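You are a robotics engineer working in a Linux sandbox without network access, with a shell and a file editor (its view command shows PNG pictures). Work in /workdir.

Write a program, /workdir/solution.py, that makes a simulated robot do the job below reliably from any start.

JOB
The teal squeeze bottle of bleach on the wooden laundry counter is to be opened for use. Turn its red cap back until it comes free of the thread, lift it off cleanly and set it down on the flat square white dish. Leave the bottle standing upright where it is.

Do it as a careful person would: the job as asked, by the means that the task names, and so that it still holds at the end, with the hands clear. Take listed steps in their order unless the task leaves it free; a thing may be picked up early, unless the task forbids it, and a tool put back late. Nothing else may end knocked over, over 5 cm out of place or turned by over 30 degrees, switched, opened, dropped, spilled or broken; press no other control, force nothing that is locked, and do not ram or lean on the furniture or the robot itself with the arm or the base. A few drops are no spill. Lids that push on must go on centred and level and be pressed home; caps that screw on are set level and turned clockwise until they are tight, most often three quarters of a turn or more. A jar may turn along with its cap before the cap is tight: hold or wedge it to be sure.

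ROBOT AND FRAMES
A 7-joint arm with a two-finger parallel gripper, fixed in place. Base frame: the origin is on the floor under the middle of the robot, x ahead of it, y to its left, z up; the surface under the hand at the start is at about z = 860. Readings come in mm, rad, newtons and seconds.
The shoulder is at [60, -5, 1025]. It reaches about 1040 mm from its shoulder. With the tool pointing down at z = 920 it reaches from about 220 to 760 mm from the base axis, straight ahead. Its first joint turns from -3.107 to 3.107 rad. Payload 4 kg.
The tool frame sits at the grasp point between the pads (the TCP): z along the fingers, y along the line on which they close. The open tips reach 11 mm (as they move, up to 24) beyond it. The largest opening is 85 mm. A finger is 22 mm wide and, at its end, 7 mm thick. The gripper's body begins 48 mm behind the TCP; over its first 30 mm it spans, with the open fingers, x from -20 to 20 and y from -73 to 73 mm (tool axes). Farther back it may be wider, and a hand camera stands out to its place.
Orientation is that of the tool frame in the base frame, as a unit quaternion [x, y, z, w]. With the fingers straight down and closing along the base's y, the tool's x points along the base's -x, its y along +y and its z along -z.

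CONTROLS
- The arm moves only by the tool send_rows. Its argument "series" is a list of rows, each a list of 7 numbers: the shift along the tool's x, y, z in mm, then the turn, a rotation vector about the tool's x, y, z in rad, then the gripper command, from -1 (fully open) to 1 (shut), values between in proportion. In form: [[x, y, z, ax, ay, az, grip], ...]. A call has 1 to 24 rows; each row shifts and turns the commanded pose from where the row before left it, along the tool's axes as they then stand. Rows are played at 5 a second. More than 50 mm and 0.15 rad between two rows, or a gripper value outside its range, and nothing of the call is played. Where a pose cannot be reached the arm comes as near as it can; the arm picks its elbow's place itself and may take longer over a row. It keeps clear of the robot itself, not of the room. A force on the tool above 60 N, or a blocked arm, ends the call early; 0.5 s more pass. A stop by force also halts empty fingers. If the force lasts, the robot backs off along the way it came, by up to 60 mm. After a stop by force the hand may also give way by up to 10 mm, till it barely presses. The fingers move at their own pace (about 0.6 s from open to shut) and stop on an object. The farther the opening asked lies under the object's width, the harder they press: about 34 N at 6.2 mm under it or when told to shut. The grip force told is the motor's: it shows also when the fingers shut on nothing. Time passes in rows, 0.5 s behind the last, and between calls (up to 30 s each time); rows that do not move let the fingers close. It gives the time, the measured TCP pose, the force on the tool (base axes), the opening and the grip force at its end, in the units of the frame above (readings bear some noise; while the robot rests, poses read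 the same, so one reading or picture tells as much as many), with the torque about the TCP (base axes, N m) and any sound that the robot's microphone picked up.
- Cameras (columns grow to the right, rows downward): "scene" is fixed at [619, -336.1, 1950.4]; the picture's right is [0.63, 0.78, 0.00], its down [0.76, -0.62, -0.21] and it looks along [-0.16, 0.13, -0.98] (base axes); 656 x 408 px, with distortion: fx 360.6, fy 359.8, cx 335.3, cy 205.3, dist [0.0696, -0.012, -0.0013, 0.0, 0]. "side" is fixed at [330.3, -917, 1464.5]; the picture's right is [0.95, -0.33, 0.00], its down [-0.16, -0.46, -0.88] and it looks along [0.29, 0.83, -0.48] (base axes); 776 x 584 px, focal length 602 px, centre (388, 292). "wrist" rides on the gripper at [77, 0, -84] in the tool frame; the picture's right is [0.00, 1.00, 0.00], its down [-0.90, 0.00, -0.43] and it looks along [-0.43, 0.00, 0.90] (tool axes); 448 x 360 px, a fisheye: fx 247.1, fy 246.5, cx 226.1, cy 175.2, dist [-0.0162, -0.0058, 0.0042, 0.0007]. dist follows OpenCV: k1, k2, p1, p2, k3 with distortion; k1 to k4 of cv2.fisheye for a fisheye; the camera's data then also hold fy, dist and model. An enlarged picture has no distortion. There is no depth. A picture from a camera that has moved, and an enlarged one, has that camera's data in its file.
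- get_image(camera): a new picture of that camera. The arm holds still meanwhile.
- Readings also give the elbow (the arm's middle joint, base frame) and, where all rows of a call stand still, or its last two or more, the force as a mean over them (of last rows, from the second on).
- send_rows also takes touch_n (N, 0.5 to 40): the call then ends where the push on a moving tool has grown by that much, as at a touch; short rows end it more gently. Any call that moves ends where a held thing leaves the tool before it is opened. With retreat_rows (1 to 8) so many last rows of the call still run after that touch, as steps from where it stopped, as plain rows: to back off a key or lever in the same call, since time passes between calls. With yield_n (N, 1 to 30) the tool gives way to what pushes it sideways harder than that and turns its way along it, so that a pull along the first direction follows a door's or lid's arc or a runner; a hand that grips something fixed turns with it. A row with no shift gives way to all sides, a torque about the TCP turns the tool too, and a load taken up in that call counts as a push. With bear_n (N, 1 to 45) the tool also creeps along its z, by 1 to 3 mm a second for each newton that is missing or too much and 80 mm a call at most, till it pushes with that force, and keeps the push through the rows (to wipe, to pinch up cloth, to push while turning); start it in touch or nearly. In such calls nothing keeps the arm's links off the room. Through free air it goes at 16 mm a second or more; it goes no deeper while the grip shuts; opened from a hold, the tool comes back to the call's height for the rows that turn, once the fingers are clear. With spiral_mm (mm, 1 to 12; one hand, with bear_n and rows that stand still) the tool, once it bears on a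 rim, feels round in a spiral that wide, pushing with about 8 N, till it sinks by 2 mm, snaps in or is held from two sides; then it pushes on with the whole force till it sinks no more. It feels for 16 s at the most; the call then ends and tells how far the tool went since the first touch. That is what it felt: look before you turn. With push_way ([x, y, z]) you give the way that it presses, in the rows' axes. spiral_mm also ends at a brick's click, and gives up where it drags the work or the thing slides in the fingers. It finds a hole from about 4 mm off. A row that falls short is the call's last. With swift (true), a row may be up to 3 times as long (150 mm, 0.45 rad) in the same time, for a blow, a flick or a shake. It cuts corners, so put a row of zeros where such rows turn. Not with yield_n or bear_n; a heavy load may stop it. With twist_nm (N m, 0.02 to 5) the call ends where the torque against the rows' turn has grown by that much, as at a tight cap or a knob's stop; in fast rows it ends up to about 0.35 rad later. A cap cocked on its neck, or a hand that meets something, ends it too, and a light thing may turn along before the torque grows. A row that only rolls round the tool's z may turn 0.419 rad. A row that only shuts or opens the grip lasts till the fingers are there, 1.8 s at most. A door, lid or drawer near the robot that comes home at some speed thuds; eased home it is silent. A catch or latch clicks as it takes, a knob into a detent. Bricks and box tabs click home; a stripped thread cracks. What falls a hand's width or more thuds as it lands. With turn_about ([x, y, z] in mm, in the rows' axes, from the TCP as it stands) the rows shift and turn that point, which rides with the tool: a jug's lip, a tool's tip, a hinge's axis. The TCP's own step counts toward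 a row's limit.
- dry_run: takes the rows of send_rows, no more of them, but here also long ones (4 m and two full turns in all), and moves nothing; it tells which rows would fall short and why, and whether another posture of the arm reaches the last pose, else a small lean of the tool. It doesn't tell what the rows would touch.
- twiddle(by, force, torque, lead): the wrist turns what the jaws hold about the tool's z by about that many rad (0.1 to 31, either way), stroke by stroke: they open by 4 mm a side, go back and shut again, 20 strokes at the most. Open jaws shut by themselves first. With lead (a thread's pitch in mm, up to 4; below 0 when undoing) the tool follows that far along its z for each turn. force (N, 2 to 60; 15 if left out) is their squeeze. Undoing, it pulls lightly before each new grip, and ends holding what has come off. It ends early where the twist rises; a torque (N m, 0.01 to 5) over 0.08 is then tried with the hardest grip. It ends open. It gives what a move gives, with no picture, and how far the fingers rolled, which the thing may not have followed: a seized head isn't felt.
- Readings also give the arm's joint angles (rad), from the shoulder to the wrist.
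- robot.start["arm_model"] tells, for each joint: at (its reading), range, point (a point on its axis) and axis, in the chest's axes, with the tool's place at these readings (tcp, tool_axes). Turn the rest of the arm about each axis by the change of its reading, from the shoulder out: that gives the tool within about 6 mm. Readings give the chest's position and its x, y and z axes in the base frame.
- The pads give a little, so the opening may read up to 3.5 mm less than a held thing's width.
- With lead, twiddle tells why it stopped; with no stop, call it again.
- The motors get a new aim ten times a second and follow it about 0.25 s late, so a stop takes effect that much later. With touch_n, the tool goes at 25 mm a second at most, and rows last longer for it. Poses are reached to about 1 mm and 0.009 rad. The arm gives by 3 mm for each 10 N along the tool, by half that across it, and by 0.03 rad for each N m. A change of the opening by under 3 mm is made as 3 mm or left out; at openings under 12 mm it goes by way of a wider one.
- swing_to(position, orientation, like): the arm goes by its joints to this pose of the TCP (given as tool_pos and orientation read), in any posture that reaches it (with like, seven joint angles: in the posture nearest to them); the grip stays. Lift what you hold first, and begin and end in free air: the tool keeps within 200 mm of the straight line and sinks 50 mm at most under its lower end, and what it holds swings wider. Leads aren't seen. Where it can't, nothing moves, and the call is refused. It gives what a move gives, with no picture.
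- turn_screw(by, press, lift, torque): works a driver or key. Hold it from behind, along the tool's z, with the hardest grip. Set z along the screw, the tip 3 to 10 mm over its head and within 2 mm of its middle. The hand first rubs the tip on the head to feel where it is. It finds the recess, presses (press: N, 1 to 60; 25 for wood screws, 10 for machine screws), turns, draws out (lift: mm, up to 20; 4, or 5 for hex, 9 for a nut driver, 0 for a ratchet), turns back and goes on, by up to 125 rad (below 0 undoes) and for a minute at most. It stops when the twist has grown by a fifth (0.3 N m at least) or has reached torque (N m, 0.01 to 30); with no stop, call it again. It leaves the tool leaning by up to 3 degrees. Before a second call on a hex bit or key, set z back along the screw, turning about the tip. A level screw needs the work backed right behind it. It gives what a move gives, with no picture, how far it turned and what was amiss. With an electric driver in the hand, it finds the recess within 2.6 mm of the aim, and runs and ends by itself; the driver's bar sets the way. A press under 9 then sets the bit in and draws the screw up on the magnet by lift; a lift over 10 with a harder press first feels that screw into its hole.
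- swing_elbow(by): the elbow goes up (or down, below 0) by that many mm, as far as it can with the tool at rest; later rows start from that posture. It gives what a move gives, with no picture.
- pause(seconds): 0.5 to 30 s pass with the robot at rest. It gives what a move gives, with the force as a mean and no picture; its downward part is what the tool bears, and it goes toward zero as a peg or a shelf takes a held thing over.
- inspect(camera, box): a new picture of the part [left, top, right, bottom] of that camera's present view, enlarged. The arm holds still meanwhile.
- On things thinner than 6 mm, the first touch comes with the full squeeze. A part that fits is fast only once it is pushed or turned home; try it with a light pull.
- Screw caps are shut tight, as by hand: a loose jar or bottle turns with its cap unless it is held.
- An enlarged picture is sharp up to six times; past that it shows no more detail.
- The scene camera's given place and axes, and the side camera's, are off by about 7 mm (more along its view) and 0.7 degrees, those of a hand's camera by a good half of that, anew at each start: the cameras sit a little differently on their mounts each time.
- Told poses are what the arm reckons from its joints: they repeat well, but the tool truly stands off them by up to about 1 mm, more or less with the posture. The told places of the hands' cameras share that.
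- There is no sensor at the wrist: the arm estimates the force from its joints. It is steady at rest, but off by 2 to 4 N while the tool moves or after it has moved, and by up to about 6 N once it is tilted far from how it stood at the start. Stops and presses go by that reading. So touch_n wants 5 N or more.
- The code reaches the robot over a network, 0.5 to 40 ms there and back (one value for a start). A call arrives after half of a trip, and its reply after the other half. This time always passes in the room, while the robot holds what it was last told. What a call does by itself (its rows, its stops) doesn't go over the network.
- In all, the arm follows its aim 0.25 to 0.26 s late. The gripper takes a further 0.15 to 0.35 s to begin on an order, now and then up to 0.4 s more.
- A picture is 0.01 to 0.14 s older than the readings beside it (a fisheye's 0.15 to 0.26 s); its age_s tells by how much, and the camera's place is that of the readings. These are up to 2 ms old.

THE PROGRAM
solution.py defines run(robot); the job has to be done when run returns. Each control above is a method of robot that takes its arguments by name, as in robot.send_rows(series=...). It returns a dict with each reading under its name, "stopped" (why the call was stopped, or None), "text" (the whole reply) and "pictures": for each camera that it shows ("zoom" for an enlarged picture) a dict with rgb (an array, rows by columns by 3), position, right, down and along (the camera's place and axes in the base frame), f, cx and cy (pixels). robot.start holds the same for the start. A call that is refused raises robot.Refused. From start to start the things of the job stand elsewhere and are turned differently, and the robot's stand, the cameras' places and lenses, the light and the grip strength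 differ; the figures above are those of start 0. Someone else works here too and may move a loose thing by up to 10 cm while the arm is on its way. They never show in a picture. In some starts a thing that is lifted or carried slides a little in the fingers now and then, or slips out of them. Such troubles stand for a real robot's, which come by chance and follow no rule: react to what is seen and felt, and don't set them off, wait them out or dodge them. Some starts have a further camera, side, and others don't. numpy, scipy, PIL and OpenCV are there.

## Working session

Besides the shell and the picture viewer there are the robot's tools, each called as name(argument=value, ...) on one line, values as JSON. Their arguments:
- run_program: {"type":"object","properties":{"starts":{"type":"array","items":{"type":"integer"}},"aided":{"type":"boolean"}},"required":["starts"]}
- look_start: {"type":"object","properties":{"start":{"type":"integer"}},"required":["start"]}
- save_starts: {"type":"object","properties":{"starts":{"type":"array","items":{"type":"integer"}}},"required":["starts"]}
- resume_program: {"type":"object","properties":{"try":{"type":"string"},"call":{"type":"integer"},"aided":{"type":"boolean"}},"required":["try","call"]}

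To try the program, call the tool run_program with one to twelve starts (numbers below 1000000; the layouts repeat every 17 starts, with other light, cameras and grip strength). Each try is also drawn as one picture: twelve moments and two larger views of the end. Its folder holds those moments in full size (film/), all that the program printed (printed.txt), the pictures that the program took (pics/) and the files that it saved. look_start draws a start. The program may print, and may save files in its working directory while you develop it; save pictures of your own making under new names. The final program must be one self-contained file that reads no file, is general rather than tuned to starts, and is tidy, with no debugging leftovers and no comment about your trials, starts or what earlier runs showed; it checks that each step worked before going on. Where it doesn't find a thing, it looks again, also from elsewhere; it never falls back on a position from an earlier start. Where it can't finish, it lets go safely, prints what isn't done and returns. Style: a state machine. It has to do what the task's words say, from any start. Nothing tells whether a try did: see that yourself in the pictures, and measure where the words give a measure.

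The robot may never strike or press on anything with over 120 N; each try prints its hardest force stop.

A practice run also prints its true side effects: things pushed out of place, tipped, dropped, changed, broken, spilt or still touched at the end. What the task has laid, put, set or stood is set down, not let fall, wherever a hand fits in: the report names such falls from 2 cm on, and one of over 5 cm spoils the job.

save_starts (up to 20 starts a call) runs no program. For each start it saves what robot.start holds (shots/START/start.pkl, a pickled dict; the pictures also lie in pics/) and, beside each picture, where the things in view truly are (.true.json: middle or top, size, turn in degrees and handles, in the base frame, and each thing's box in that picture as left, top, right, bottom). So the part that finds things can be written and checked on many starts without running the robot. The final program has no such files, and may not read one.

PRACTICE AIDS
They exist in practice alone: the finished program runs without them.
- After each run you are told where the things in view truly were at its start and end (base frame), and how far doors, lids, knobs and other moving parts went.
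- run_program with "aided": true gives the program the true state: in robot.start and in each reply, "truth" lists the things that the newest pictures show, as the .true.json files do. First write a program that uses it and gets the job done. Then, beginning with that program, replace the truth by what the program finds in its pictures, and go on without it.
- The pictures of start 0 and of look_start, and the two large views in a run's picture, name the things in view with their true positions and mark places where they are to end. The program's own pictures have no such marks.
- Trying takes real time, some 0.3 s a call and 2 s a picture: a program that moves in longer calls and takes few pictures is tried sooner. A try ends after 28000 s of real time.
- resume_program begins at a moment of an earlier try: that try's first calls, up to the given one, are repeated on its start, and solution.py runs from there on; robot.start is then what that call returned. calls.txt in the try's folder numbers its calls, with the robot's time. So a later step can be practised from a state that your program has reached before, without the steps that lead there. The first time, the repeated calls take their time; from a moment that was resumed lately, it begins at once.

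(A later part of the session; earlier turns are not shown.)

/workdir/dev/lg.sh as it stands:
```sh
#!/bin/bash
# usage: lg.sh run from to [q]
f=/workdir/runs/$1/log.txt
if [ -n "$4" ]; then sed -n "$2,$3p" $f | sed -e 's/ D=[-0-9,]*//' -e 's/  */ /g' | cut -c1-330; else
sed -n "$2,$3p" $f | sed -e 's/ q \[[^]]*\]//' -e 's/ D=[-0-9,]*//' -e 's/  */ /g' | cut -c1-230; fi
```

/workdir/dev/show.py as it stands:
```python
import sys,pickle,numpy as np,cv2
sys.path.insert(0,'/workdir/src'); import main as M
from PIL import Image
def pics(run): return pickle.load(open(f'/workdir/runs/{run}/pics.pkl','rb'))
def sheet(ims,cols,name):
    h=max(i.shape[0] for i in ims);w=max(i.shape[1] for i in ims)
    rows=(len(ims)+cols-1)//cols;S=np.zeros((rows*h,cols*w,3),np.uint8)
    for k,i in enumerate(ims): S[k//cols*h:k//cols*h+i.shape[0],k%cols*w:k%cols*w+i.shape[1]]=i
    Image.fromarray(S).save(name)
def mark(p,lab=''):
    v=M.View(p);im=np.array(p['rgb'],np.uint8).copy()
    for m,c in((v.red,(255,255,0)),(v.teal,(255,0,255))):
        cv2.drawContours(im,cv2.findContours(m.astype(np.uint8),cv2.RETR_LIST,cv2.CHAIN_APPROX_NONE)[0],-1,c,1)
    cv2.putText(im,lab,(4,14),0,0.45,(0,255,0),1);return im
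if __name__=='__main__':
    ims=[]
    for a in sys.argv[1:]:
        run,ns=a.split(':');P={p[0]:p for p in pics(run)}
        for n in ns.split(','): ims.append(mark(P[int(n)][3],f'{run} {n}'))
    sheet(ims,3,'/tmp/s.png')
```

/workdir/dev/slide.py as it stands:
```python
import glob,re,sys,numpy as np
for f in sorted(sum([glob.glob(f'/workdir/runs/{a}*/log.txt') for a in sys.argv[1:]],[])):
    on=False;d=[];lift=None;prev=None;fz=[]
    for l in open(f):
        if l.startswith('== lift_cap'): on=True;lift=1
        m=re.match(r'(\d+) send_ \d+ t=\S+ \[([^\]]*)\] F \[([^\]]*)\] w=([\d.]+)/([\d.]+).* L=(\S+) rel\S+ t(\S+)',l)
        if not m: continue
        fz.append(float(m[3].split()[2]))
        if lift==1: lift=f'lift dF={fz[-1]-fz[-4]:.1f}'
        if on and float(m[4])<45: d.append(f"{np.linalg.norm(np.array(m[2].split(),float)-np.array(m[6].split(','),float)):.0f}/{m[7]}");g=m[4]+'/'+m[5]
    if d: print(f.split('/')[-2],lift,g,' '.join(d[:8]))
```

run_program(starts=[17,18,19,20,21,22,24,25,27,28], aided=true)

```text
start 17: the program ran to its end; ended at 384 s after 170 calls; force stops 0; side effects: none; picture: runs/031_start17/film.png
truly, at the start (base frame, mm): thick bleach bottle middle [744.0, -331.0, 991.0], turned -45.0 degrees; tablet dish middle [322.0, -342.0, 864.0], turned 3.0 degrees; spin dryer crank middle [599.0, -304.0, 1013.0], turned to 0.0 degrees (shut 0.0, open 360.0)
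truly, at the end (base frame, mm): thick bleach bottle middle [745.0, -329.0, 991.0], turned -32.0 degrees; tablet dish middle [322.0, -342.0, 864.0], turned 3.0 degrees; lid middle [738.0, -326.0, 1130.0], turned 100.0 degrees; spin dryer crank middle [599.0, -304.0, 1013.0], turned to 0.0 degrees (shut 0.0, open 360.0); spin dryer lid middle [577.0, -502.0, 1014.0], turned to -0.0 degrees (shut 0.0, open 95.0); spin dryer basket middle [581.0, -502.0, 932.0], turned to 0.0 degrees (shut 0.0, open 360.0); hand spa plug middle [861.0, 54.0, 1090.0], turned -95.0 degrees
truly, parts that move: spin dryer crank turns from 0 (shut) to 360 (open) degrees: 0 at the start, 0 to 0 on the way, 0 at the end; spin dryer lid turns from 0 (shut) to 95 (open) degrees: -0 at the start, -0 to -0 on the way, -0 at the end; spin dryer basket turns from 0 (shut) to 360 (open) degrees: 0 at the start, 0 to 0 on the way, 0 at the end; hand spa dial turns from 0 (shut) to 120 (open) degrees: 0 at the start, 0 to 0 on the way, 0 at the end
Not done: setting the cap on the dish (the step 'aim_at_dish' keeps failing).
find_bottle measure_bottle loosen measure_bottle unscrew measure_bottle pinch_cap lift_cap find_dish aim_at_dish set_down aim_at_dish set_down aim_at_dish set_down aim_at_dish set_down aim_at_dish set_down aim_at_dish set_down aim_at_dish set_down aim_at_dish set_down

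start 18: the program ran to its end; ended at 381 s after 162 calls; force stops 0; side effects: none; picture: runs/031_start18/film.png
truly, at the start (base frame, mm): thick bleach bottle middle [626.0, 413.0, 991.0], turned 60.0 degrees; tablet dish middle [474.0, 170.0, 864.0], turned -10.0 degrees; hand spa dial middle [306.0, 440.0, 897.0], turned to 0.0 degrees (shut 0.0, open 120.0); lid middle [626.0, 413.0, 1112.0], turned 60.0 degrees; hand spa middle [407.0, 473.0, 915.0], turned -44.0 degrees; spin dryer crank middle [640.0, 267.0, 1013.0], turned to 0.0 degrees (shut 0.0, open 360.0); hand spa plug middle [522.0, 695.0, 1090.0], turned -44.0 degrees
truly, at the end (base frame, mm): thick bleach bottle middle [626.0, 413.0, 991.0], turned 61.0 degrees; tablet dish middle [474.0, 170.0, 864.0], turned -10.0 degrees; lid middle [621.0, 411.0, 1130.0], turned -147.0 degrees; spin dryer crank middle [640.0, 267.0, 1013.0], turned to 0.0 degrees (shut 0.0, open 360.0); hand spa plug middle [522.0, 695.0, 1090.0], turned -44.0 degrees; spin dryer lid middle [782.0, 127.0, 1014.0], turned to -0.0 degrees (shut 0.0, open 95.0); hand spa middle [407.0, 473.0, 915.0], turned -44.0 degrees; hand spa dial middle [306.0, 440.0, 897.0], turned to 0.0 degrees (shut 0.0, open 120.0); hand spa cord middle [510.0, 667.0, 927.0]; spin dryer basket middle [784.0, 130.0, 932.0], turned to 0.0 degrees (shut 0.0, open 360.0)
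truly, parts that move: hand spa dial turns from 0 (shut) to 120 (open) degrees: 0 at the start, 0 to 0 on the way, 0 at the end; spin dryer crank turns from 0 (shut) to 360 (open) degrees: 0 at the start, 0 to 0 on the way, 0 at the end; spin dryer lid turns from 0 (shut) to 95 (open) degrees: -0 at the start, -0 to -0 on the way, -0 at the end; spin dryer basket turns from 0 (shut) to 360 (open) degrees: 0 at the start, 0 to 0 on the way, 0 at the end
Not done: setting the cap on the dish (the step 'aim_at_dish' keeps failing).
find_bottle measure_bottle loosen measure_bottle unscrew measure_bottle pinch_cap lift_cap find_dish aim_at_dish set_down aim_at_dish set_down aim_at_dish set_down aim_at_dish set_down aim_at_dish set_down aim_at_dish set_down aim_at_dish set_down aim_at_dish set_down

start 19: the program ran to its end; ended at 750 s after 454 calls; force stops 0; side effects: bleach was pushed out of place; picture: runs/031_start19/film.png
truly, at the start (base frame, mm): thick bleach bottle middle [392.0, -769.0, 991.0], turned 59.0 degrees; tablet dish middle [74.0, -543.0, 864.0], turned -19.0 degrees; spin dryer crank middle [300.0, -627.0, 1013.0], turned to 0.0 degrees (shut 0.0, open 360.0)
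truly, at the end (base frame, mm): thick bleach bottle middle [388.0, -775.0, 991.0], turned 102.0 degrees; tablet dish middle [74.0, -543.0, 864.0], turned -19.0 degrees; lid middle [388.0, -775.0, 1116.0], turned -106.0 degrees; spin dryer crank middle [300.0, -627.0, 1013.0], turned to 0.0 degrees (shut 0.0, open 360.0); spin dryer lid middle [163.0, -772.0, 1014.0], turned to -0.0 degrees (shut 0.0, open 95.0); hand spa plug middle [724.0, -496.0, 1090.0], turned -132.0 degrees; spin dryer basket middle [166.0, -774.0, 932.0], turned to 0.0 degrees (shut 0.0, open 360.0); hand spa middle [499.0, -387.0, 915.0], turned -132.0 degrees
truly, parts that move: spin dryer crank turns from 0 (shut) to 360 (open) degrees: 0 at the start, 0 to 0 on the way, 0 at the end; spin dryer lid turns from 0 (shut) to 95 (open) degrees: -0 at the start, -0 to -0 on the way, -0 at the end; spin dryer basket turns from 0 (shut) to 360 (open) degrees: 0 at the start, 0 to 0 on the way, 0 at the end
Not done: unscrewing the cap, lifting it off and setting it on the dish (the step 'turn_bottle_back' keeps failing).
find_bottle measure_bottle loosen measure_bottle unscrew measure_bottle unscrew measure_bottle pinch_cap lift_cap find_bottle measure_bottle loosen measure_bottle loosen measure_bottle loosen start_over find_bottle measure_bottle loosen measure_bottle loosen start_over find_bottle measure_bottle loosen measure_bottle find_bottle measure_bottle loosen measure_bottle turn_bottle_back measure_bottle turn_bottle_back measure_bottle turn_bottle_back measure_bottle turn_bottle_back measure_bottle turn_bottle_back measure_bottle turn_bottle_back measure_bottle turn_bottle_back measure_bottle turn_bottle_back measure_bottle

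start 20: the program ran to its end; ended at 394 s after 170 calls; force stops 0; side effects: none; picture: runs/031_start20/film.png
truly, at the start (base frame, mm): thick bleach bottle middle [841.0, 290.0, 991.0], turned -69.0 degrees; tablet dish middle [601.0, 108.0, 864.0], turned 83.0 degrees; spin dryer crank middle [717.0, 242.0, 1013.0], turned to 0.0 degrees (shut 0.0, open 360.0)
truly, at the end (base frame, mm): thick bleach bottle middle [841.0, 290.0, 991.0], turned -64.0 degrees; tablet dish middle [601.0, 108.0, 864.0], turned 83.0 degrees; spin dryer crank middle [717.0, 242.0, 1013.0], turned to 0.0 degrees (shut 0.0, open 360.0); spin dryer lid middle [842.0, 87.0, 1014.0], turned to -0.0 degrees (shut 0.0, open 95.0); spin dryer basket middle [845.0, 90.0, 932.0], turned to 0.0 degrees (shut 0.0, open 360.0); lid middle [746.0, 261.0, 874.0], turned 109.0 degrees
truly, parts that move: spin dryer crank turns from 0 (shut) to 360 (open) degrees: 0 at the start, 0 to 0 on the way, 0 at the end; spin dryer lid turns from 0 (shut) to 95 (open) degrees: -0 at the start, -0 to -0 on the way, -0 at the end; spin dryer basket turns from 0 (shut) to 360 (open) degrees: 0 at the start, 0 to 0 on the way, 0 at the end; hand spa dial turns from 0 (shut) to 120 (open) degrees: 0 at the start, 0 to 0 on the way, 0 at the end
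Not done: setting the cap on the dish (the step 'aim_at_dish' keeps failing).
find_bottle measure_bottle loosen measure_bottle unscrew measure_bottle pinch_cap lift_cap find_dish aim_at_dish set_down aim_at_dish set_down aim_at_dish set_down aim_at_dish set_down aim_at_dish set_down aim_at_dish set_down aim_at_dish set_down aim_at_dish set_down

start 21: the program ran to its end; ended at 394 s after 177 calls; force stops 0; side effects: none; picture: runs/031_start21/film.png
truly, at the start (base frame, mm): thick bleach bottle middle [732.0, 341.0, 991.0], turned 74.0 degrees; tablet dish middle [525.0, 58.0, 864.0], turned -116.0 degrees; hand spa dial middle [370.0, 428.0, 897.0], turned to 0.0 degrees (shut 0.0, open 120.0)
truly, at the end (base frame, mm): thick bleach bottle middle [732.0, 342.0, 991.0], turned 81.0 degrees; tablet dish middle [525.0, 58.0, 864.0], turned -116.0 degrees; spin dryer crank middle [676.0, 209.0, 1013.0], turned to 0.0 degrees (shut 0.0, open 360.0); spin dryer lid middle [796.0, 50.0, 1014.0], turned to -0.0 degrees (shut 0.0, open 95.0); hand spa plug middle [619.0, 650.0, 1090.0], turned -52.0 degrees; lid middle [511.0, 220.0, 874.0], turned -6.0 degrees; spin dryer basket middle [799.0, 53.0, 932.0], turned to 0.0 degrees (shut 0.0, open 360.0); hand spa middle [473.0, 446.0, 915.0], turned -52.0 degrees; hand spa cord middle [603.0, 624.0, 927.0]
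truly, parts that move: hand spa dial turns from 0 (shut) to 120 (open) degrees: 0 at the start, 0 to 0 on the way, 0 at the end; spin dryer crank turns from 0 (shut) to 360 (open) degrees: 0 at the start, 0 to 0 on the way, 0 at the end; spin dryer lid turns from 0 (shut) to 95 (open) degrees: -0 at the start, -0 to -0 on the way, -0 at the end; spin dryer basket turns from 0 (shut) to 360 (open) degrees: 0 at the start, 0 to 0 on the way, 0 at the end
Not done: setting the cap on the dish (the step 'aim_at_dish' keeps failing).
find_bottle measure_bottle loosen measure_bottle unscrew measure_bottle pinch_cap lift_cap find_dish aim_at_dish set_down aim_at_dish set_down aim_at_dish set_down aim_at_dish set_down aim_at_dish set_down aim_at_dish set_down aim_at_dish set_down aim_at_dish set_down

start 22: the program ran to its end; ended at 177 s after 85 calls; force stops 0; side effects: none; picture: runs/031_start22/film.png
truly, at the start (base frame, mm): thick bleach bottle middle [524.0, -137.0, 991.0], turned 99.0 degrees; tablet dish middle [410.0, -297.0, 864.0], turned 93.0 degrees; lid middle [524.0, -137.0, 1112.0], turned 99.0 degrees
truly, at the end (base frame, mm): thick bleach bottle middle [524.0, -137.0, 991.0], turned 100.0 degrees; tablet dish middle [410.0, -297.0, 864.0], turned 93.0 degrees; lid middle [410.0, -300.0, 878.0], turned 179.0 degrees; spin dryer crank middle [705.0, -211.0, 1013.0], turned to 0.0 degrees (shut 0.0, open 360.0); spin dryer lid middle [716.0, -410.0, 1014.0], turned to -0.0 degrees (shut 0.0, open 95.0); spin dryer basket middle [720.0, -410.0, 932.0], turned to 0.0 degrees (shut 0.0, open 360.0)
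truly, parts that move: spin dryer crank turns from 0 (shut) to 360 (open) degrees: 0 at the start, 0 to 0 on the way, 0 at the end; hand spa dial turns from 0 (shut) to 120 (open) degrees: 0 at the start, 0 to 0 on the way, 0 at the end; spin dryer lid turns from 0 (shut) to 95 (open) degrees: -0 at the start, -0 to -0 on the way, -0 at the end; spin dryer basket turns from 0 (shut) to 360 (open) degrees: 0 at the start, 0 to 0 on the way, 0 at the end
Done: the cap lies on the dish and the bottle stands open in its place.
find_bottle measure_bottle loosen measure_bottle unscrew measure_bottle pinch_cap lift_cap find_dish aim_at_dish set_down verify

start 24: the program ran to its end; ended at 871 s after 481 calls; force stops 0; side effects: bleach was pushed out of place; picture: runs/031_start24/film.png
truly, at the start (base frame, mm): thick bleach bottle middle [577.0, 374.0, 991.0], turned -127.0 degrees; tablet dish middle [234.0, 300.0, 864.0], turned -86.0 degrees; hand spa dial middle [326.0, 432.0, 897.0], turned to 0.0 degrees (shut 0.0, open 120.0); bath thermometer middle [65.0, 467.0, 868.0], turned -43.0 degrees; thermometer button middle [4.0, 524.0, 878.0], slid to -0.0 (shut 0.0, open 3.0); rolled face cloth middle [64.0, 573.0, 886.0]; rolled face cloth middle [127.0, 630.0, 886.0]
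truly, at the end (base frame, mm): thick bleach bottle middle [579.0, 370.0, 991.0], turned -51.0 degrees; tablet dish middle [234.0, 300.0, 864.0], turned -86.0 degrees; lid middle [579.0, 370.0, 1113.0], turned 140.0 degrees; spin dryer crank middle [645.0, 233.0, 1013.0], turned to 0.0 degrees (shut 0.0, open 360.0); hand spa plug middle [560.0, 669.0, 1090.0], turned -48.0 degrees; hand spa middle [428.0, 456.0, 915.0], turned -48.0 degrees; hand spa dial middle [326.0, 432.0, 897.0], turned to 0.0 degrees (shut 0.0, open 120.0); hand spa cord middle [546.0, 642.0, 927.0]
truly, parts that move: hand spa dial turns from 0 (shut) to 120 (open) degrees: 0 at the start, 0 to 0 on the way, 0 at the end; thermometer button slides from 0 (shut) to 3 (open) mm: -0 at the start, -0 to -0 on the way, -0 at the end; spin dryer crank turns from 0 (shut) to 360 (open) degrees: 0 at the start, 0 to 0 on the way, 0 at the end; spin dryer lid turns from 0 (shut) to 95 (open) degrees: -0 at the start, -0 to -0 on the way, -0 at the end; spin dryer basket turns from 0 (shut) to 360 (open) degrees: 0 at the start, 0 to 0 on the way, 0 at the end
Not done: unscrewing the cap, lifting it off and setting it on the dish (the step 'turn_bottle_back' keeps failing).
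find_bottle measure_bottle loosen measure_bottle unscrew measure_bottle pinch_cap lift_cap find_bottle measure_bottle loosen measure_bottle turn_bottle_back measure_bottle turn_bottle_back measure_bottle turn_bottle_back measure_bottle turn_bottle_back measure_bottle turn_bottle_back measure_bottle loosen measure_bottle unscrew measure_bottle pinch_cap lift_cap find_bottle measure_bottle loosen measure_bottle turn_bottle_back measure_bottle turn_bottle_back measure_bottle turn_bottle_back measure_bottle

start 25: the program ran to its end; ended at 385 s after 161 calls; force stops 0; side effects: none; picture: runs/031_start25/film.png
truly, at the start (base frame, mm): thick bleach bottle middle [662.0, 431.0, 991.0], turned 99.0 degrees; tablet dish middle [425.0, 114.0, 864.0], turned 28.0 degrees; spin dryer crank middle [648.0, 232.0, 1013.0], turned to 0.0 degrees (shut 0.0, open 360.0)
truly, at the end (base frame, mm): 
truly, parts that move: spin dryer crank turns from 0 (shut) to 360 (open) degrees: 0 at the start, 0 to 0 on the way, 0 at the end; hand spa dial turns from 0 (shut) to 120 (open) degrees: 0 at the start, 0 to 0 on the way, 0 at the end; spin dryer lid turns from 0 (shut) to 95 (open) degrees: -0 at the start, -0 to -0 on the way, -0 at the end; spin dryer basket turns from 0 (shut) to 360 (open) degrees: 0 at the start, 0 to 0 on the way, 0 at the end
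Not done: setting the cap on the dish (the step 'aim_at_dish' keeps failing).
find_bottle measure_bottle loosen measure_bottle unscrew measure_bottle pinch_cap lift_cap find_dish aim_at_dish set_down aim_at_dish set_down aim_at_dish set_down aim_at_dish set_down aim_at_dish set_down aim_at_dish set_down aim_at_dish set_down aim_at_dish set_down

start 27: the program ran to its end; ended at 182 s after 85 calls; force stops 0; side effects: none; picture: runs/031_start27/film.png
truly, at the start (base frame, mm): thick bleach bottle middle [318.0, 382.0, 991.0], turned -56.0 degrees; tablet dish middle [79.0, 340.0, 864.0], turned -51.0 degrees; lid middle [318.0, 382.0, 1112.0], turned -56.0 degrees
truly, at the end (base frame, mm): thick bleach bottle middle [319.0, 383.0, 991.0], turned -55.0 degrees; tablet dish middle [79.0, 340.0, 864.0], turned -51.0 degrees; lid middle [79.0, 337.0, 878.0], turned 46.0 degrees; hand spa dial middle [-71.0, 524.0, 897.0], turned to 0.0 degrees (shut 0.0, open 120.0); spin dryer crank middle [293.0, 619.0, 1013.0], turned to 0.0 degrees (shut 0.0, open 360.0); hand spa middle [-18.0, 615.0, 915.0], turned -2.0 degrees
truly, parts that move: spin dryer crank turns from 0 (shut) to 360 (open) degrees: 0 at the start, 0 to 0 on the way, 0 at the end; spin dryer lid turns from 0 (shut) to 95 (open) degrees: -0 at the start, -0 to -0 on the way, -0 at the end; spin dryer basket turns from 0 (shut) to 360 (open) degrees: 0 at the start, 0 to 0 on the way, 0 at the end; hand spa dial turns from 0 (shut) to 120 (open) degrees: 0 at the start, 0 to 0 on the way, 0 at the end; thermometer button slides from 0 (shut) to 3 (open) mm: -0 at the start, -0 to -0 on the way, -0 at the end; laundry cupboard right door turns from 0 (shut) to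 95 (open) degrees: 0 at the start, 0 to 0 on the way, 0 at the end
Done: the cap lies on the dish and the bottle stands open in its place.
find_bottle measure_bottle loosen measure_bottle unscrew measure_bottle pinch_cap lift_cap find_dish aim_at_dish set_down verify

start 28: the program ran to its end; ended at 191 s after 90 calls; force stops 0; side effects: none; picture: runs/031_start28/film.png
truly, at the start (base frame, mm): thick bleach bottle middle [428.0, 304.0, 991.0], turned 148.0 degrees; tablet dish middle [269.0, 328.0, 864.0], turned -72.0 degrees; lid middle [428.0, 304.0, 1112.0], turned 148.0 degrees
truly, at the end (base frame, mm): thick bleach bottle middle [428.0, 304.0, 991.0], turned 149.0 degrees; tablet dish middle [269.0, 328.0, 864.0], turned -72.0 degrees; lid middle [270.0, 329.0, 878.0], turned 72.0 degrees; hand spa dial middle [257.0, 544.0, 897.0], turned to 0.0 degrees (shut 0.0, open 120.0); spin dryer crank middle [603.0, 398.0, 1013.0], turned to 0.0 degrees (shut 0.0, open 360.0); hand spa middle [354.0, 584.0, 915.0], turned -39.0 degrees
truly, parts that move: spin dryer crank turns from 0 (shut) to 360 (open) degrees: 0 at the start, 0 to 0 on the way, 0 at the end; spin dryer lid turns from 0 (shut) to 95 (open) degrees: -0 at the start, -0 to -0 on the way, -0 at the end; hand spa dial turns from 0 (shut) to 120 (open) degrees: 0 at the start, 0 to 0 on the way, 0 at the end; spin dryer basket turns from 0 (shut) to 360 (open) degrees: 0 at the start, 0 to 0 on the way, 0 at the end; thermometer button slides from 0 (shut) to 3 (open) mm: -0 at the start, -0 to -0 on the way, -0 at the end; laundry cupboard right door turns from 0 (shut) to 95 (open) degrees: 0 at the start, 0 to 0 on the way, 0 at the end
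Done: the cap lies on the dish and the bottle stands open in its place.
find_bottle measure_bottle loosen measure_bottle unscrew measure_bottle pinch_cap lift_cap find_dish aim_at_dish set_down verify
```

```bash
cd /workdir && for r in 031_start19 031_start24; do n=$(grep -n '== lift_cap' runs/$r/log.txt | head -1 | cut -d: -f1); dev/lg.sh $r $((n-5)) $((n+7)) | cut -c1-150; done; grep -E -- '-> (loosen|turn_b|unscrew)' runs/031_start24/log.txt | sed -e 's/cam.*idle//' -e 's/ D=.*//'| head -9;  n=$(grep -n '== loosen' runs/031_start24/log.txt | sed -n 2p | cut -d: -f1); dev/lg.sh 031_start24 $((n+5)) $((n+18)) | cut -c1-150
```

```text
121 send_ 11 t=232.1 [ 389.3 -765.2 1130.8] F [0.1 0.5 1.3] w=60.1/0.2 B=392,-768,991 y60 t0 L=392,-768,1115 rel149 t0 
122 send_ 8 t=234.2 [ 388.8 -764.9 1144. ] F [0.2 0.6 0.1] w=60.1/0.1 B=392,-768,991 y60 t0 L=392,-768,1115 rel149 t0 
123 send_ 5 t=235.7 [ 388.5 -764.9 1130.2] F [-0.2 -0.7 1.5] w=59.7/0.0 B=392,-768,991 y60 t0 L=392,-768,1115 rel149 t0 
124 send_ 3 t=237.4 [ 388.5 -764.9 1130.3] F [-0.6 -0.8 1.5] w=35.1/30.7 B=392,-768,991 y60 t0 L=392,-768,1116 rel149 t0 
 -> pinch_cap top [ 391.4 -771.1 1132.1] yaw 56 turn 0 cam [-3.3 2.3 -2.3] loose None dish None idle 0.1 B=392,-768,991 y60 t0 L=392,-768,1116 rel149 
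== lift_cap
125 get_image wrist B=392,-768,991 y60 t0 L=392,-768,1116 rel149 t0
126 send_ 8 t=239.5 [ 388.8 -764.8 1144.1] F [-0.9 0.2 -1.3] w=35.1/30.7 B=392,-768,991 y60 t0 L=392,-768,1129 rel149 t0 
127 get_image wrist B=392,-768,991 y60 t0 L=392,-768,1129 rel149 t0
128 send_ 9 t=241.8 [ 388.9 -764.8 1130.3] F [-1.3 1. 1.2] w=35.1/30.6 B=392,-768,992 y60 t0 L=392,-768,1116 rel149 t0 
129 send_ 3 t=243.4 [ 388.9 -764.8 1130.2] F [-1.1 0.2 1.7] w=56.2/0.1 B=392,-768,991 y60 t0 L=392,-768,1116 rel149 t0 
130 send_ 6 t=245.1 [ 388.9 -764.6 1175. ] F [-0.5 0.8 0.1] w=56.2/0.0 B=392,-768,991 y60 t0 L=392,-768,1116 rel149 t0 
 -> lift_cap top [ 391.4 -771.1 1132.1] yaw 56 turn 0 cam [-3.3 2.3 -2.3] loose None dish None idle 0.1 B=392,-768,991 y60 t0 L=392,-768,1116 rel149 t
92 send_ 12 t=187.1 [ 574.4 372.3 1127.9] F [ 1.6 -0.1 2.1] w=60.0/0.1 B=576,374,991 y-120 t0 L=576,374,1115 rel154 t0 
93 send_ 8 t=189.2 [ 574.1 372. 1141.6] F [1.2 0.2 0.8] w=60.0/0.0 B=576,374,991 y-120 t0 L=576,374,1115 rel154 t0 
94 send_ 5 t=190.7 [ 574.4 372.1 1127.5] F [0.9 0.6 0.4] w=60.0/0.0 B=576,374,991 y-120 t0 L=576,374,1115 rel154 t0 
95 send_ 3 t=192.2 [ 574.1 372.3 1127.7] F [1.9 0.4 1.5] w=35.2/42.0 B=576,374,991 y-120 t0 L=576,374,1116 rel154 t0 
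 -> pinch_cap top [ 576.1 373.1 1129.5] yaw 62 turn 8 cam [-2.3 4.9 -1.4] loose None dish None idle 0.8 B=576,374,991 y-120 t0 L=576,374,1116 rel154 t
== lift_cap
96 get_image wrist B=576,374,991 y-120 t0 L=576,374,1116 rel154 t0
97 send_ 8 t=194.3 [ 573.9 372.2 1141.4] F [1.8 0.5 1.7] w=35.2/41.6 B=576,374,991 y-120 t0 L=576,374,1129 rel154 t0 
98 get_image wrist B=576,374,991 y-120 t0 L=576,374,1129 rel154 t0
99 send_ 9 t=196.7 [ 573.6 371.8 1127.6] F [2.4 0.7 1.2] w=35.2/41.7 B=576,374,992 y-120 t0 L=576,374,1116 rel154 t0 
100 send_ 3 t=198.2 [ 573.6 371.7 1127.6] F [ 1.4 -0.2 1.1] w=56.0/0.0 B=576,374,991 y-120 t0 L=576,374,1116 rel154 t0 
101 send_ 6 t=199.9 [ 573.2 371.6 1172.1] F [ 0.9 -0.1 0.1] w=56.0/0.1 B=576,374,991 y-120 t0 L=576,374,1116 rel154 t0 
 -> lift_cap top [ 576.1 373.1 1129.5] yaw 62 turn 8 cam [-2.3 4.9 -1.4] loose None dish None idle 0.8 B=576,374,991 y-120 t0 L=576,374,1116 rel154 t0
   -> loosen top [ 576.6  373.8 1127.4] yaw 54 turn 0  -1.6  B=576,374,991 y-120 t0 L=576,374,1113 rel70 t0
   -> unscrew top [ 576.   373.7 1129.5] yaw 62 turn 8  -0.4  B=576,374,991 y-120 t0 L=576,374,1115 rel154 t0
   -> loosen top [ 576.   373.9 1129.8] yaw 62 turn 8  -0.1  B=578,371,991 y-55 t0 L=578,371,1116 rel157 t0
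   -> turn_bottle_back top [ 577.3  370.9 1128.6] yaw 124 turn 70  -1.4  B=578,371,991 y-55 t0 L=578,371,1115 rel87 t0
   -> turn_bottle_back top [ 577.5  370.9 1128. ] yaw 126 turn 72  -1.1  B=578,371,991 y-55 t0 L=578,371,1114 rel16 t0
   -> turn_bottle_back top [ 577.4  371.  1127.1] yaw 124 turn 70  -1.8  B=578,371,991 y-55 t0 L=578,371,1113 rel307 t0
   -> turn_bottle_back top [ 576.4  371.4 1126.4] yaw 124 turn 70  -1.4  B=577,371,991 y-70 t0 L=577,371,1113 rel256 t0
   -> turn_bottle_back top [ 576.8  369.9 1126.6] yaw 110 turn 56  -0.4  B=577,370,991 y-114 t0 L=577,370,1113 rel252 t0
   -> loosen top [ 577.2  369.6 1127.3] yaw 68 turn 14  -1.7  B=577,370,991 y-114 t0 L=577,370,1113 rel328 t0
124 send_ 11 t=239.8 [ 599.6 391.3 1140.2] F [-0.9 -1.3 -1. ] w=24.4/0.1 B=576,374,991 y-120 t0 L=576,374,1116 rel154 t0 stopped in row 9: the force o
125 send_ 3 t=241.0 [ 600.7 391.1 1144.6] F [ 0.1 -1. -0.3] w=24.4/0.1 B=576,374,991 y-120 t0 L=576,374,1116 rel154 t0 
126 send_ 5 t=242.9 [ 605.8 378.9 1145. ] F [-1. -2.8 -0.7] w=24.4/0.0 B=576,374,991 y-120 t0 L=576,374,1116 rel154 t0 
127 send_ 5 t=244.4 [ 605.6 379.5 1140. ] F [-0.3 -1.1 20.1] w=24.4/0.1 B=576,374,991 y-120 t0 L=576,374,1115 rel155 t0 
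128 send_ 24 t=249.7 [ 599.3 392.5 1140. ] F [-2. 0.1 19. ] w=24.4/1.0 B=575,375,991 y-98 t0 L=575,375,1115 rel157 t0 
129 send_ 24 t=255.0 [ 590.4 398. 1140.1] F [-0.6 -1.5 21.6] w=24.4/0.6 B=576,371,992 y-73 t0 L=576,372,1116 rel157 t0 
130 send_ 4 t=256.3 [ 591. 400.2 1144.3] F [-1.9 0.1 -1.1] w=24.4/0.1 B=576,371,991 y-73 t0 L=576,371,1116 rel157 t0 
131 send_ 5 t=258.0 [ 601. 390.1 1144.3] F [-1.3 -0.3 -0.8] w=24.4/0.0 B=576,371,991 y-73 t0 L=576,371,1116 rel157 t0 
132 send_ 6 t=259.7 [ 600.9 391.2 1140.1] F [-2.8 -1.4 19.9] w=24.4/0.1 B=576,371,991 y-73 t0 L=576,371,1115 rel157 t0 
133 send_ 8 t=261.8 [ 590.9 398.9 1140.2] F [-1.1 0.3 19.1] w=24.8/1.5 B=577,371,991 y-55 t0 L=578,371,1116 rel157 t0 
134 send_ 4 t=263.1 [ 591. 400.4 1145. ] F [-0.8 0.8 0.4] w=24.4/0.1 B=578,371,991 y-55 t0 L=578,371,1116 rel157 t0 
135 send_ 3 t=264.2 [ 591.2 400.2 1144.8] F [-0.8 0.9 0.4] w=24.4/0.0 B=578,371,991 y-55 t0 L=578,371,1116 rel157 t0 
136 send_ 5 t=265.8 [ 600.4 390. 1145.2] F [-1.5 -1.2 -1.6] w=24.4/0.0 B=578,371,991 y-55 t0 L=578,371,1116 rel157 t0 
137 send_ 15 t=269.3 [ 490.6 312.8 1189.8] F [-0.6 -2.1 -0.7] w=24.4/0.0 B=578,371,991 y-55 t0 L=578,371,1116 rel157 t0 
```

```bash
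cd /workdir && python dev/show.py 031_start19:125,127 031_start24:96,98 031_start17:$(grep -A8 '== set_down' runs/031_start17/log.txt | grep -m1 get_image | cut -d' ' -f1) 031_start22:$(grep -A8 '== set_down' runs/031_start22/log.txt | grep -m1 get_image | cut -d' ' -f1); m=$(grep -n -- '-> unscrew' runs/031_start19/log.txt | head -1 | cut -d: -f1); dev/lg.sh 031_start19 $((m-12)) $m | cut -c1-190;  m=$(grep -n -- '-> unscrew' runs/031_start19/log.txt | sed -n 2p | cut -d: -f1); dev/lg.sh 031_start19 $((m-9)) $m | cut -c1-150
```

```text
42 get_image wrist B=392,-769,991 y60 t0 L=392,-769,1113 rel73 t0
43 send_ 8 t=81.7 [ 348.6 -676. 1189.3] F [0.2 0.5 0.7] w=85.0/0.0 B=392,-769,991 y60 t0 L=392,-769,1113 rel73 t0 
44 get_image wrist B=392,-769,991 y60 t0 L=392,-769,1113 rel73 t0
45 send_ 7 t=83.7 [ 410.9 -669.6 1188.6] F [1.6 2. 1.3] w=85.0/0.1 B=392,-769,991 y60 t0 L=392,-769,1113 rel73 t0 
46 get_image wrist B=392,-769,991 y60 t0 L=392,-769,1113 rel73 t0
 -> measure_bottle top [ 391.4 -772.1 1129. ] yaw 58 turn 2 cam [-4.1 2.1 -2.8] loose None dish None idle 0.9 B=392,-769,991 y60 t0 L=392,-769,1113 rel73 t0
== unscrew
47 send_ 8 t=86.0 [ 381.3 -749.1 1152.8] F [-0.4 -0.4 0.9] w=85.0/0.0 B=392,-769,991 y60 t0 L=392,-769,1113 rel73 t0 
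48 get_image wrist B=392,-769,991 y60 t0 L=392,-769,1113 rel73 t0
49 send_ 3 t=87.7 [ 381.2 -749.1 1153.1] F [-0.3 -0.4 0.9] w=23.8/0.0 B=392,-769,991 y60 t0 L=392,-769,1113 rel73 t0 
50 send_ 14 t=90.9 [ 401.6 -795.7 1145.9] F [-0.5 0.9 0.8] w=23.8/0.0 B=392,-769,991 y60 t0 L=392,-769,1113 rel73 t0 stopped in row 13: the force on the tool changed by as much as was asked;
51 send_ 18 t=95.0 [ 350.5 -676. 1189.6] F [ 1.3 -0.6 0.7] w=23.8/0.0 B=392,-769,991 y60 t0 L=392,-769,1113 rel73 t0 
 -> unscrew top [ 391.4 -772.1 1129. ] yaw 58 turn 2 cam [-4.1 2.1 -2.8] loose None dish None idle 0.8 B=392,-769,991 y60 t0 L=392,-769,1113 rel73 t0
98 send_ 8 t=192.2 [ 393.3 -801.5 1150.6] F [1.5 0.2 1.6] w=24.6/0.1 B=392,-768,991 y60 t0 L=392,-769,1115 rel99 t0 
99 send_ 6 t=193.9 [ 394. -801.9 1142.8] F [ 0.8 -0.7 21.3] w=24.6/0.3 B=392,-768,992 y60 t0 L=392,-768,1115 rel99 t0 
100 send_ 15 t=197.4 [ 416.9 -790.8 1142.4] F [ 0.5 1.5 20.9] w=24.6/0.3 B=392,-769,992 y60 t0 L=392,-770,1116 rel149 t1 
101 send_ 5 t=198.9 [ 416.7 -792. 1145.1] F [ 0.7 -0.5 -2.8] w=24.6/0.4 B=392,-768,991 y60 t0 L=392,-768,1115 rel149 t0 
102 send_ 3 t=200.1 [ 416.6 -792.1 1145.3] F [-0.3 1.5 -9. ] w=24.6/0.8 B=392,-768,991 y60 t0 L=392,-768,1115 rel149 t0 
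103 send_ 3 t=201.2 [ 416.6 -792.1 1145.1] F [-0.8 2.2 -9.8] w=24.6/0.4 B=392,-768,991 y60 t0 L=392,-768,1115 rel149 t0 
104 send_ 5 t=202.7 [ 410.5 -793.6 1144.9] F [ 1.4 13.4 -11.9] w=25.7/4.2 B=392,-768,991 y60 t0 L=392,-768,1115 rel149 t0 
105 send_ 15 t=206.9 [ 343.5 -680. 1199.6] F [-0.7 -0.2 0.8] w=24.6/0.1 B=392,-768,991 y60 t0 L=392,-768,1115 rel149 t0 
106 send_ 3 t=208.0 [ 349.6 -676.3 1193.1] F [-1. 0.4 1.9] w=24.6/0.2 B=392,-768,991 y60 t0 L=392,-768,1115 rel149 t0 
 -> unscrew top [ 391.1 -772.3 1132.1] yaw 56 turn 0 cam [-3.7 2.4 -2.5] loose None dish None idle -3.3 B=392,-768,991 y60 t0 L=392,-768,1115 rel149 t
```

View /tmp/s.png

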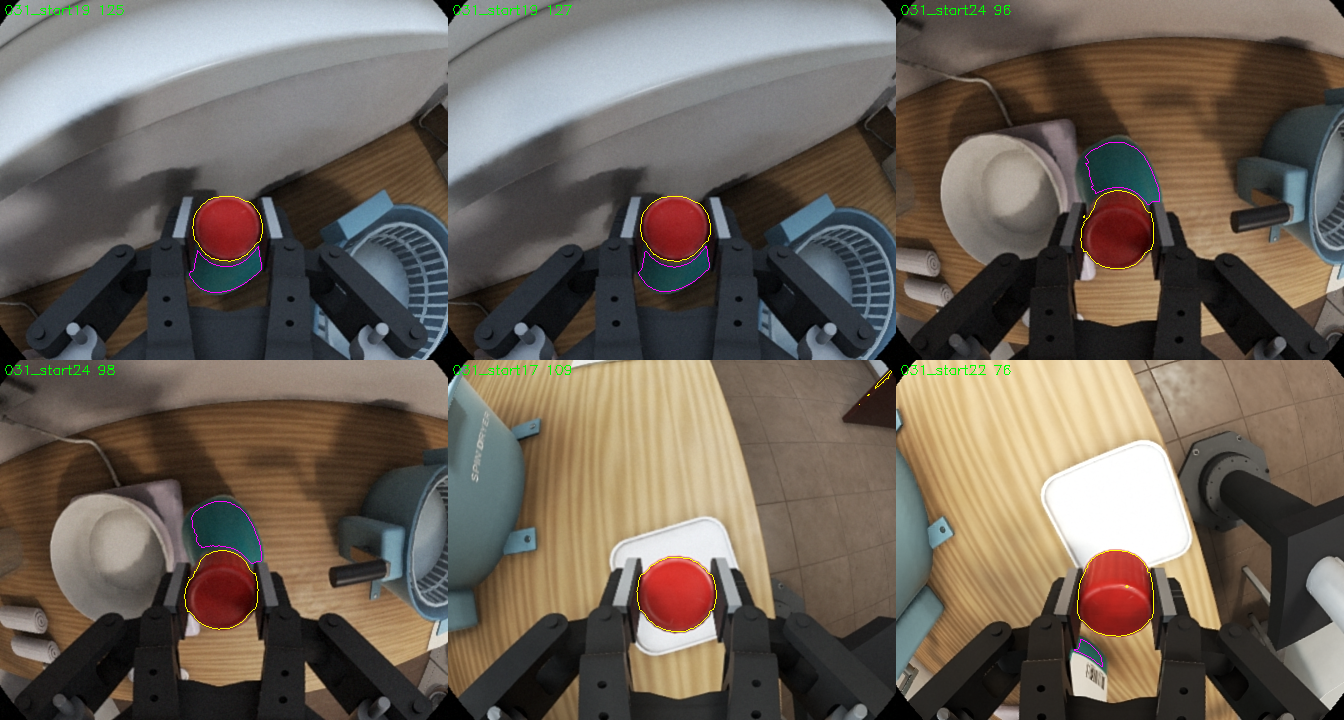

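```bash
cd /workdir && for r in 031_start17 031_start21; do n=$(wc -l < runs/$r/log.txt); dev/lg.sh $r $((n-8)) $n | cut -c1-170; grep -B2 -m1 '== lift_cap' runs/$r/log.txt | head -1 | cut -c1-60; done
```

```text
162 send_ 23 t=369.5 [ 740.6 -328.2 1170. ] F [-1.9 -0.6 0.6] w=34.9/29.8 B=745,-329,991 y-32 t0 L=740,-328,1161 rel135 t9 
163 send_ 3 t=370.6 [ 741.1 -326.5 1171.4] F [-1.9 -2. 0.2] w=34.9/29.7 B=745,-329,991 y-32 t0 L=740,-326,1163 rel135 t8 
164 send_ 3 t=372.1 [ 740.4 -327.6 1158.5] F [-1.1 1.1 2.2] w=34.9/30.3 B=745,-329,991 y-32 t0 L=740,-327,1150 rel135 t8 
165 send_ 24 t=375.1 [ 740.3 -326.9 1144.8] F [-1.1 -1.8 3.2] w=34.9/29.4 B=745,-329,991 y-32 t0 L=740,-326,1136 rel135 t8 stopped in row 12: the force on the tool change
166 send_ 19 t=376.7 [ 740.3 -326.9 1144.7] F [-1.1 0.1 2.3] w=34.9/29.7 B=745,-329,991 y-32 t0 L=740,-326,1136 rel135 t9 stopped in row 6: the force on the tool changed 
167 send_ 19 t=378.5 [ 740.3 -326.9 1144.7] F [-0.5 -0.6 3. ] w=34.9/29.9 B=745,-329,991 y-32 t0 L=740,-326,1136 rel135 t9 stopped in row 7: the force on the tool changed
168 send_ 3 t=380.1 [ 740. -327.3 1144.3] F [-0.3 -0.9 1.2] w=56.2/0.1 B=745,-329,991 y-32 t0 L=738,-326,1130 rel132 t29 
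169 send_ 6 t=381.9 [ 740.4 -327.1 1188.9] F [-0.8 0.7 1. ] w=56.2/0.0 B=745,-329,991 y-32 t0 L=738,-326,1130 rel132 t29 
170 send_ 7 t=383.9 [ 676.9 -296.6 1236. ] F [-2. -1.9 -1. ] w=56.2/0.0 B=745,-329,991 y-32 t0 L=738,-326,1130 rel132 t29 
97 send_ 3 t=193.8 [ 741.  -326.7 1128.9] F [-0.1 -2.5  3.2]
169 send_ 20 t=379.6 [ 729.9 338.9 1170.1] F [ 1.3 -3.5 1.1] w=34.4/30.9 B=732,342,991 y81 t0 L=724,336,1170 rel157 t36 
170 send_ 3 t=380.8 [ 728.8 340. 1171.9] F [ 1.2 -3.6 0.2] w=34.4/31.1 B=732,342,991 y81 t0 L=723,337,1172 rel157 t36 
171 send_ 3 t=382.3 [ 729.2 340.7 1158.4] F [ 1. -1.9 -0.4] w=34.4/30.9 B=732,342,991 y81 t0 L=723,338,1158 rel158 t36 
172 send_ 24 t=385.6 [ 728.7 340.1 1143. ] F [-0.4 -3. 0.4] w=34.4/30.7 B=732,342,991 y81 t0 L=723,337,1143 rel158 t36 stopped in row 14: the force on the tool changed by
173 send_ 17 t=387.2 [ 728.6 339.9 1143. ] F [-0.1 -3.5 1.3] w=34.4/31.5 B=732,342,991 y81 t0 L=723,337,1143 rel158 t36 stopped in row 5: the force on the tool changed by
174 send_ 17 t=388.9 [ 728.7 339.9 1142.9] F [ 1.8 -3. 1. ] w=34.4/30.5 B=732,342,991 y81 t0 L=723,337,1143 rel157 t36 stopped in row 5: the force on the tool changed by 
175 send_ 3 t=390.4 [ 728.7 339.9 1142.9] F [ 1.6 -3. 0.2] w=56.4/0.1 B=732,342,991 y81 t0 L=512,222,875 rel266 t176 
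176 send_ 6 t=392.3 [ 728.4 340.9 1187.2] F [ 0.6 -2.7 1.2] w=56.4/0.1 B=732,342,991 y81 t0 L=511,220,874 rel273 t180 
177 send_ 7 t=394.3 [ 666.1 308.9 1236.6] F [ 1.7 -3.2 1.6] w=56.4/0.0 B=732,342,991 y81 t0 L=511,220,874 rel273 t180 
104 send_ 3 t=204.4 [ 729.1  340.6 1127.8] F [ 1.  -3.2  1.3
```

```bash
cd /workdir && sed -i 's/d\[:8\]/d[:int(__import__("os").environ.get("N",8))]/' dev/slide.py && N=60 python dev/slide.py 031 | cut -c1-330
```

```text
031_start17 lift dF=1.4 34.9/29.9 14/0 15/0 14/36 14/36 14/1 14/1 13/2 14/2 14/2 10/39 10/4 10/4 9/4 10/38 10/2 9/2 9/2 9/2 10/1 10/1 10/34 10/1 9/4 9/4 10/3 9/4 10/30 10/6 10/5 10/5 10/5 10/30 10/6 10/5 10/6 10/6 8/26 9/9 9/8 9/8 9/8 9/27 9/9 9/9 8/9 9/9 8/8 9/8 9/8 9/9 9/9
031_start18 lift dF=0.3 34.7/34.4 13/0 12/0 12/25 12/25 13/0 13/0 12/0 12/25 12/1 13/1 12/1 12/24 8/6 8/5 9/5 8/5 7/7 6/7 6/18 6/7 6/7 6/7 6/18 3/9 4/8 3/8 3/8 3/17 4/8 3/9 3/8 3/8 4/16 3/8 3/8 3/8 3/8 3/17 3/8 3/8 3/8 4/8 3/8 3/9
031_start19 lift dF=-1.4 23.8/0.1 16/0 15/0 46/0 43/0 127/0 127/0 46/0 44/0 126/0 128/0 46/0 44/0 44/0 45/0 45/0 45/0 134/0 125/0 47/0 46/0 128/0 47/0 46/0 45/0 42/0 43/0 43/0 135/0 126/0 47/0 46/0 128/0 47/0 47/0 47/0 45/0 47/0 51/0 53/0 46/0 43/0 41/0 44/0 43/0 43/0 39/1 39/1 43/0 41/0 135/0 135/0 51/0 48/0 131/0 52/0 48/0 132
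031_start20 lift dF=0.3 35.0/37.6 14/0 14/0 11/38 11/2 11/2 11/2 10/2 11/2 10/45 10/4 10/4 10/4 9/7 9/48 9/7 10/7 10/7 10/7 9/7 10/7 8/53 7/21 7/21 8/21 8/20 8/20 7/61 7/21 7/22 8/22 8/22 8/22 7/67 7/67 8/26 7/26 7/26 7/26 7/67 7/26 8/29 8/29 7/70 7/29 7/29 7/29 7/29 7/29 7/29 7/29 7/29 7/29 7/29
031_start21 lift dF=1.0 34.4/30.5 13/0 12/0 9/37 9/2 9/2 9/2 9/37 6/6 6/6 7/6 7/6 6/6 6/41 6/6 7/6 7/6 7/6 5/43 5/11 5/11 5/11 5/11 5/11 4/52 4/20 4/20 5/27 5/27 5/62 5/62 5/27 5/27 5/27 5/27 4/27 4/62 5/27 5/27 6/30 4/30 5/65 6/32 5/32 7/36 7/36 7/36 7/36 7/36 6/36 6/36 6/36
031_start22 lift dF=0.5 35.3/30.5 12/0 12/0 12/1 12/0 12/0 13/0 13/0 12/0
031_start24 lift dF=0.2 24.0/0.1 13/0 12/0 45/0 42/0 38/0 41/0 42/0 39/0 39/0 38/0 43/0 42/0 41/0 39/0 43/0 43/0 41/0 128/0 45/0 41/0 38/0 42/0 42/0 39/0 38/0 42/0 42/0 38/0 38/0 42/0 41/0 41/0 129/0 45/0 42/0 38/0 42/0 42/0 38/0 38/0 42/0 43/0 39/0 39/0 41/0 41/0 43/0 129/0 46/0 42/0 38/0 42/0 42/0 38/0 38/0 41/0 41/0 38/0 38/0
031_start25 lift dF=-1.1 34.8/29.7 14/0 14/0 14/35 13/0 14/0 14/1 14/1 14/35 14/0 13/0 13/0 13/35 14/0 13/0 14/0 14/35 13/1 14/0 13/0 11/2 12/37 11/2 10/1 9/1 9/34 10/2 10/1 10/1 10/1 9/34 10/5 10/5 10/5 9/26 9/9 7/11 7/11 7/11 7/11 6/11 6/11 6/12
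031_start27 lift dF=-0.9 34.7/36.0 13/0 9/0 6/0 7/0 7/0 7/0 7/1 7/1
031_start28 lift dF=-0.4 34.8/30.9 10/0 11/0 11/0 10/0 6/0 7/1 6/0 7/0 7/0
```

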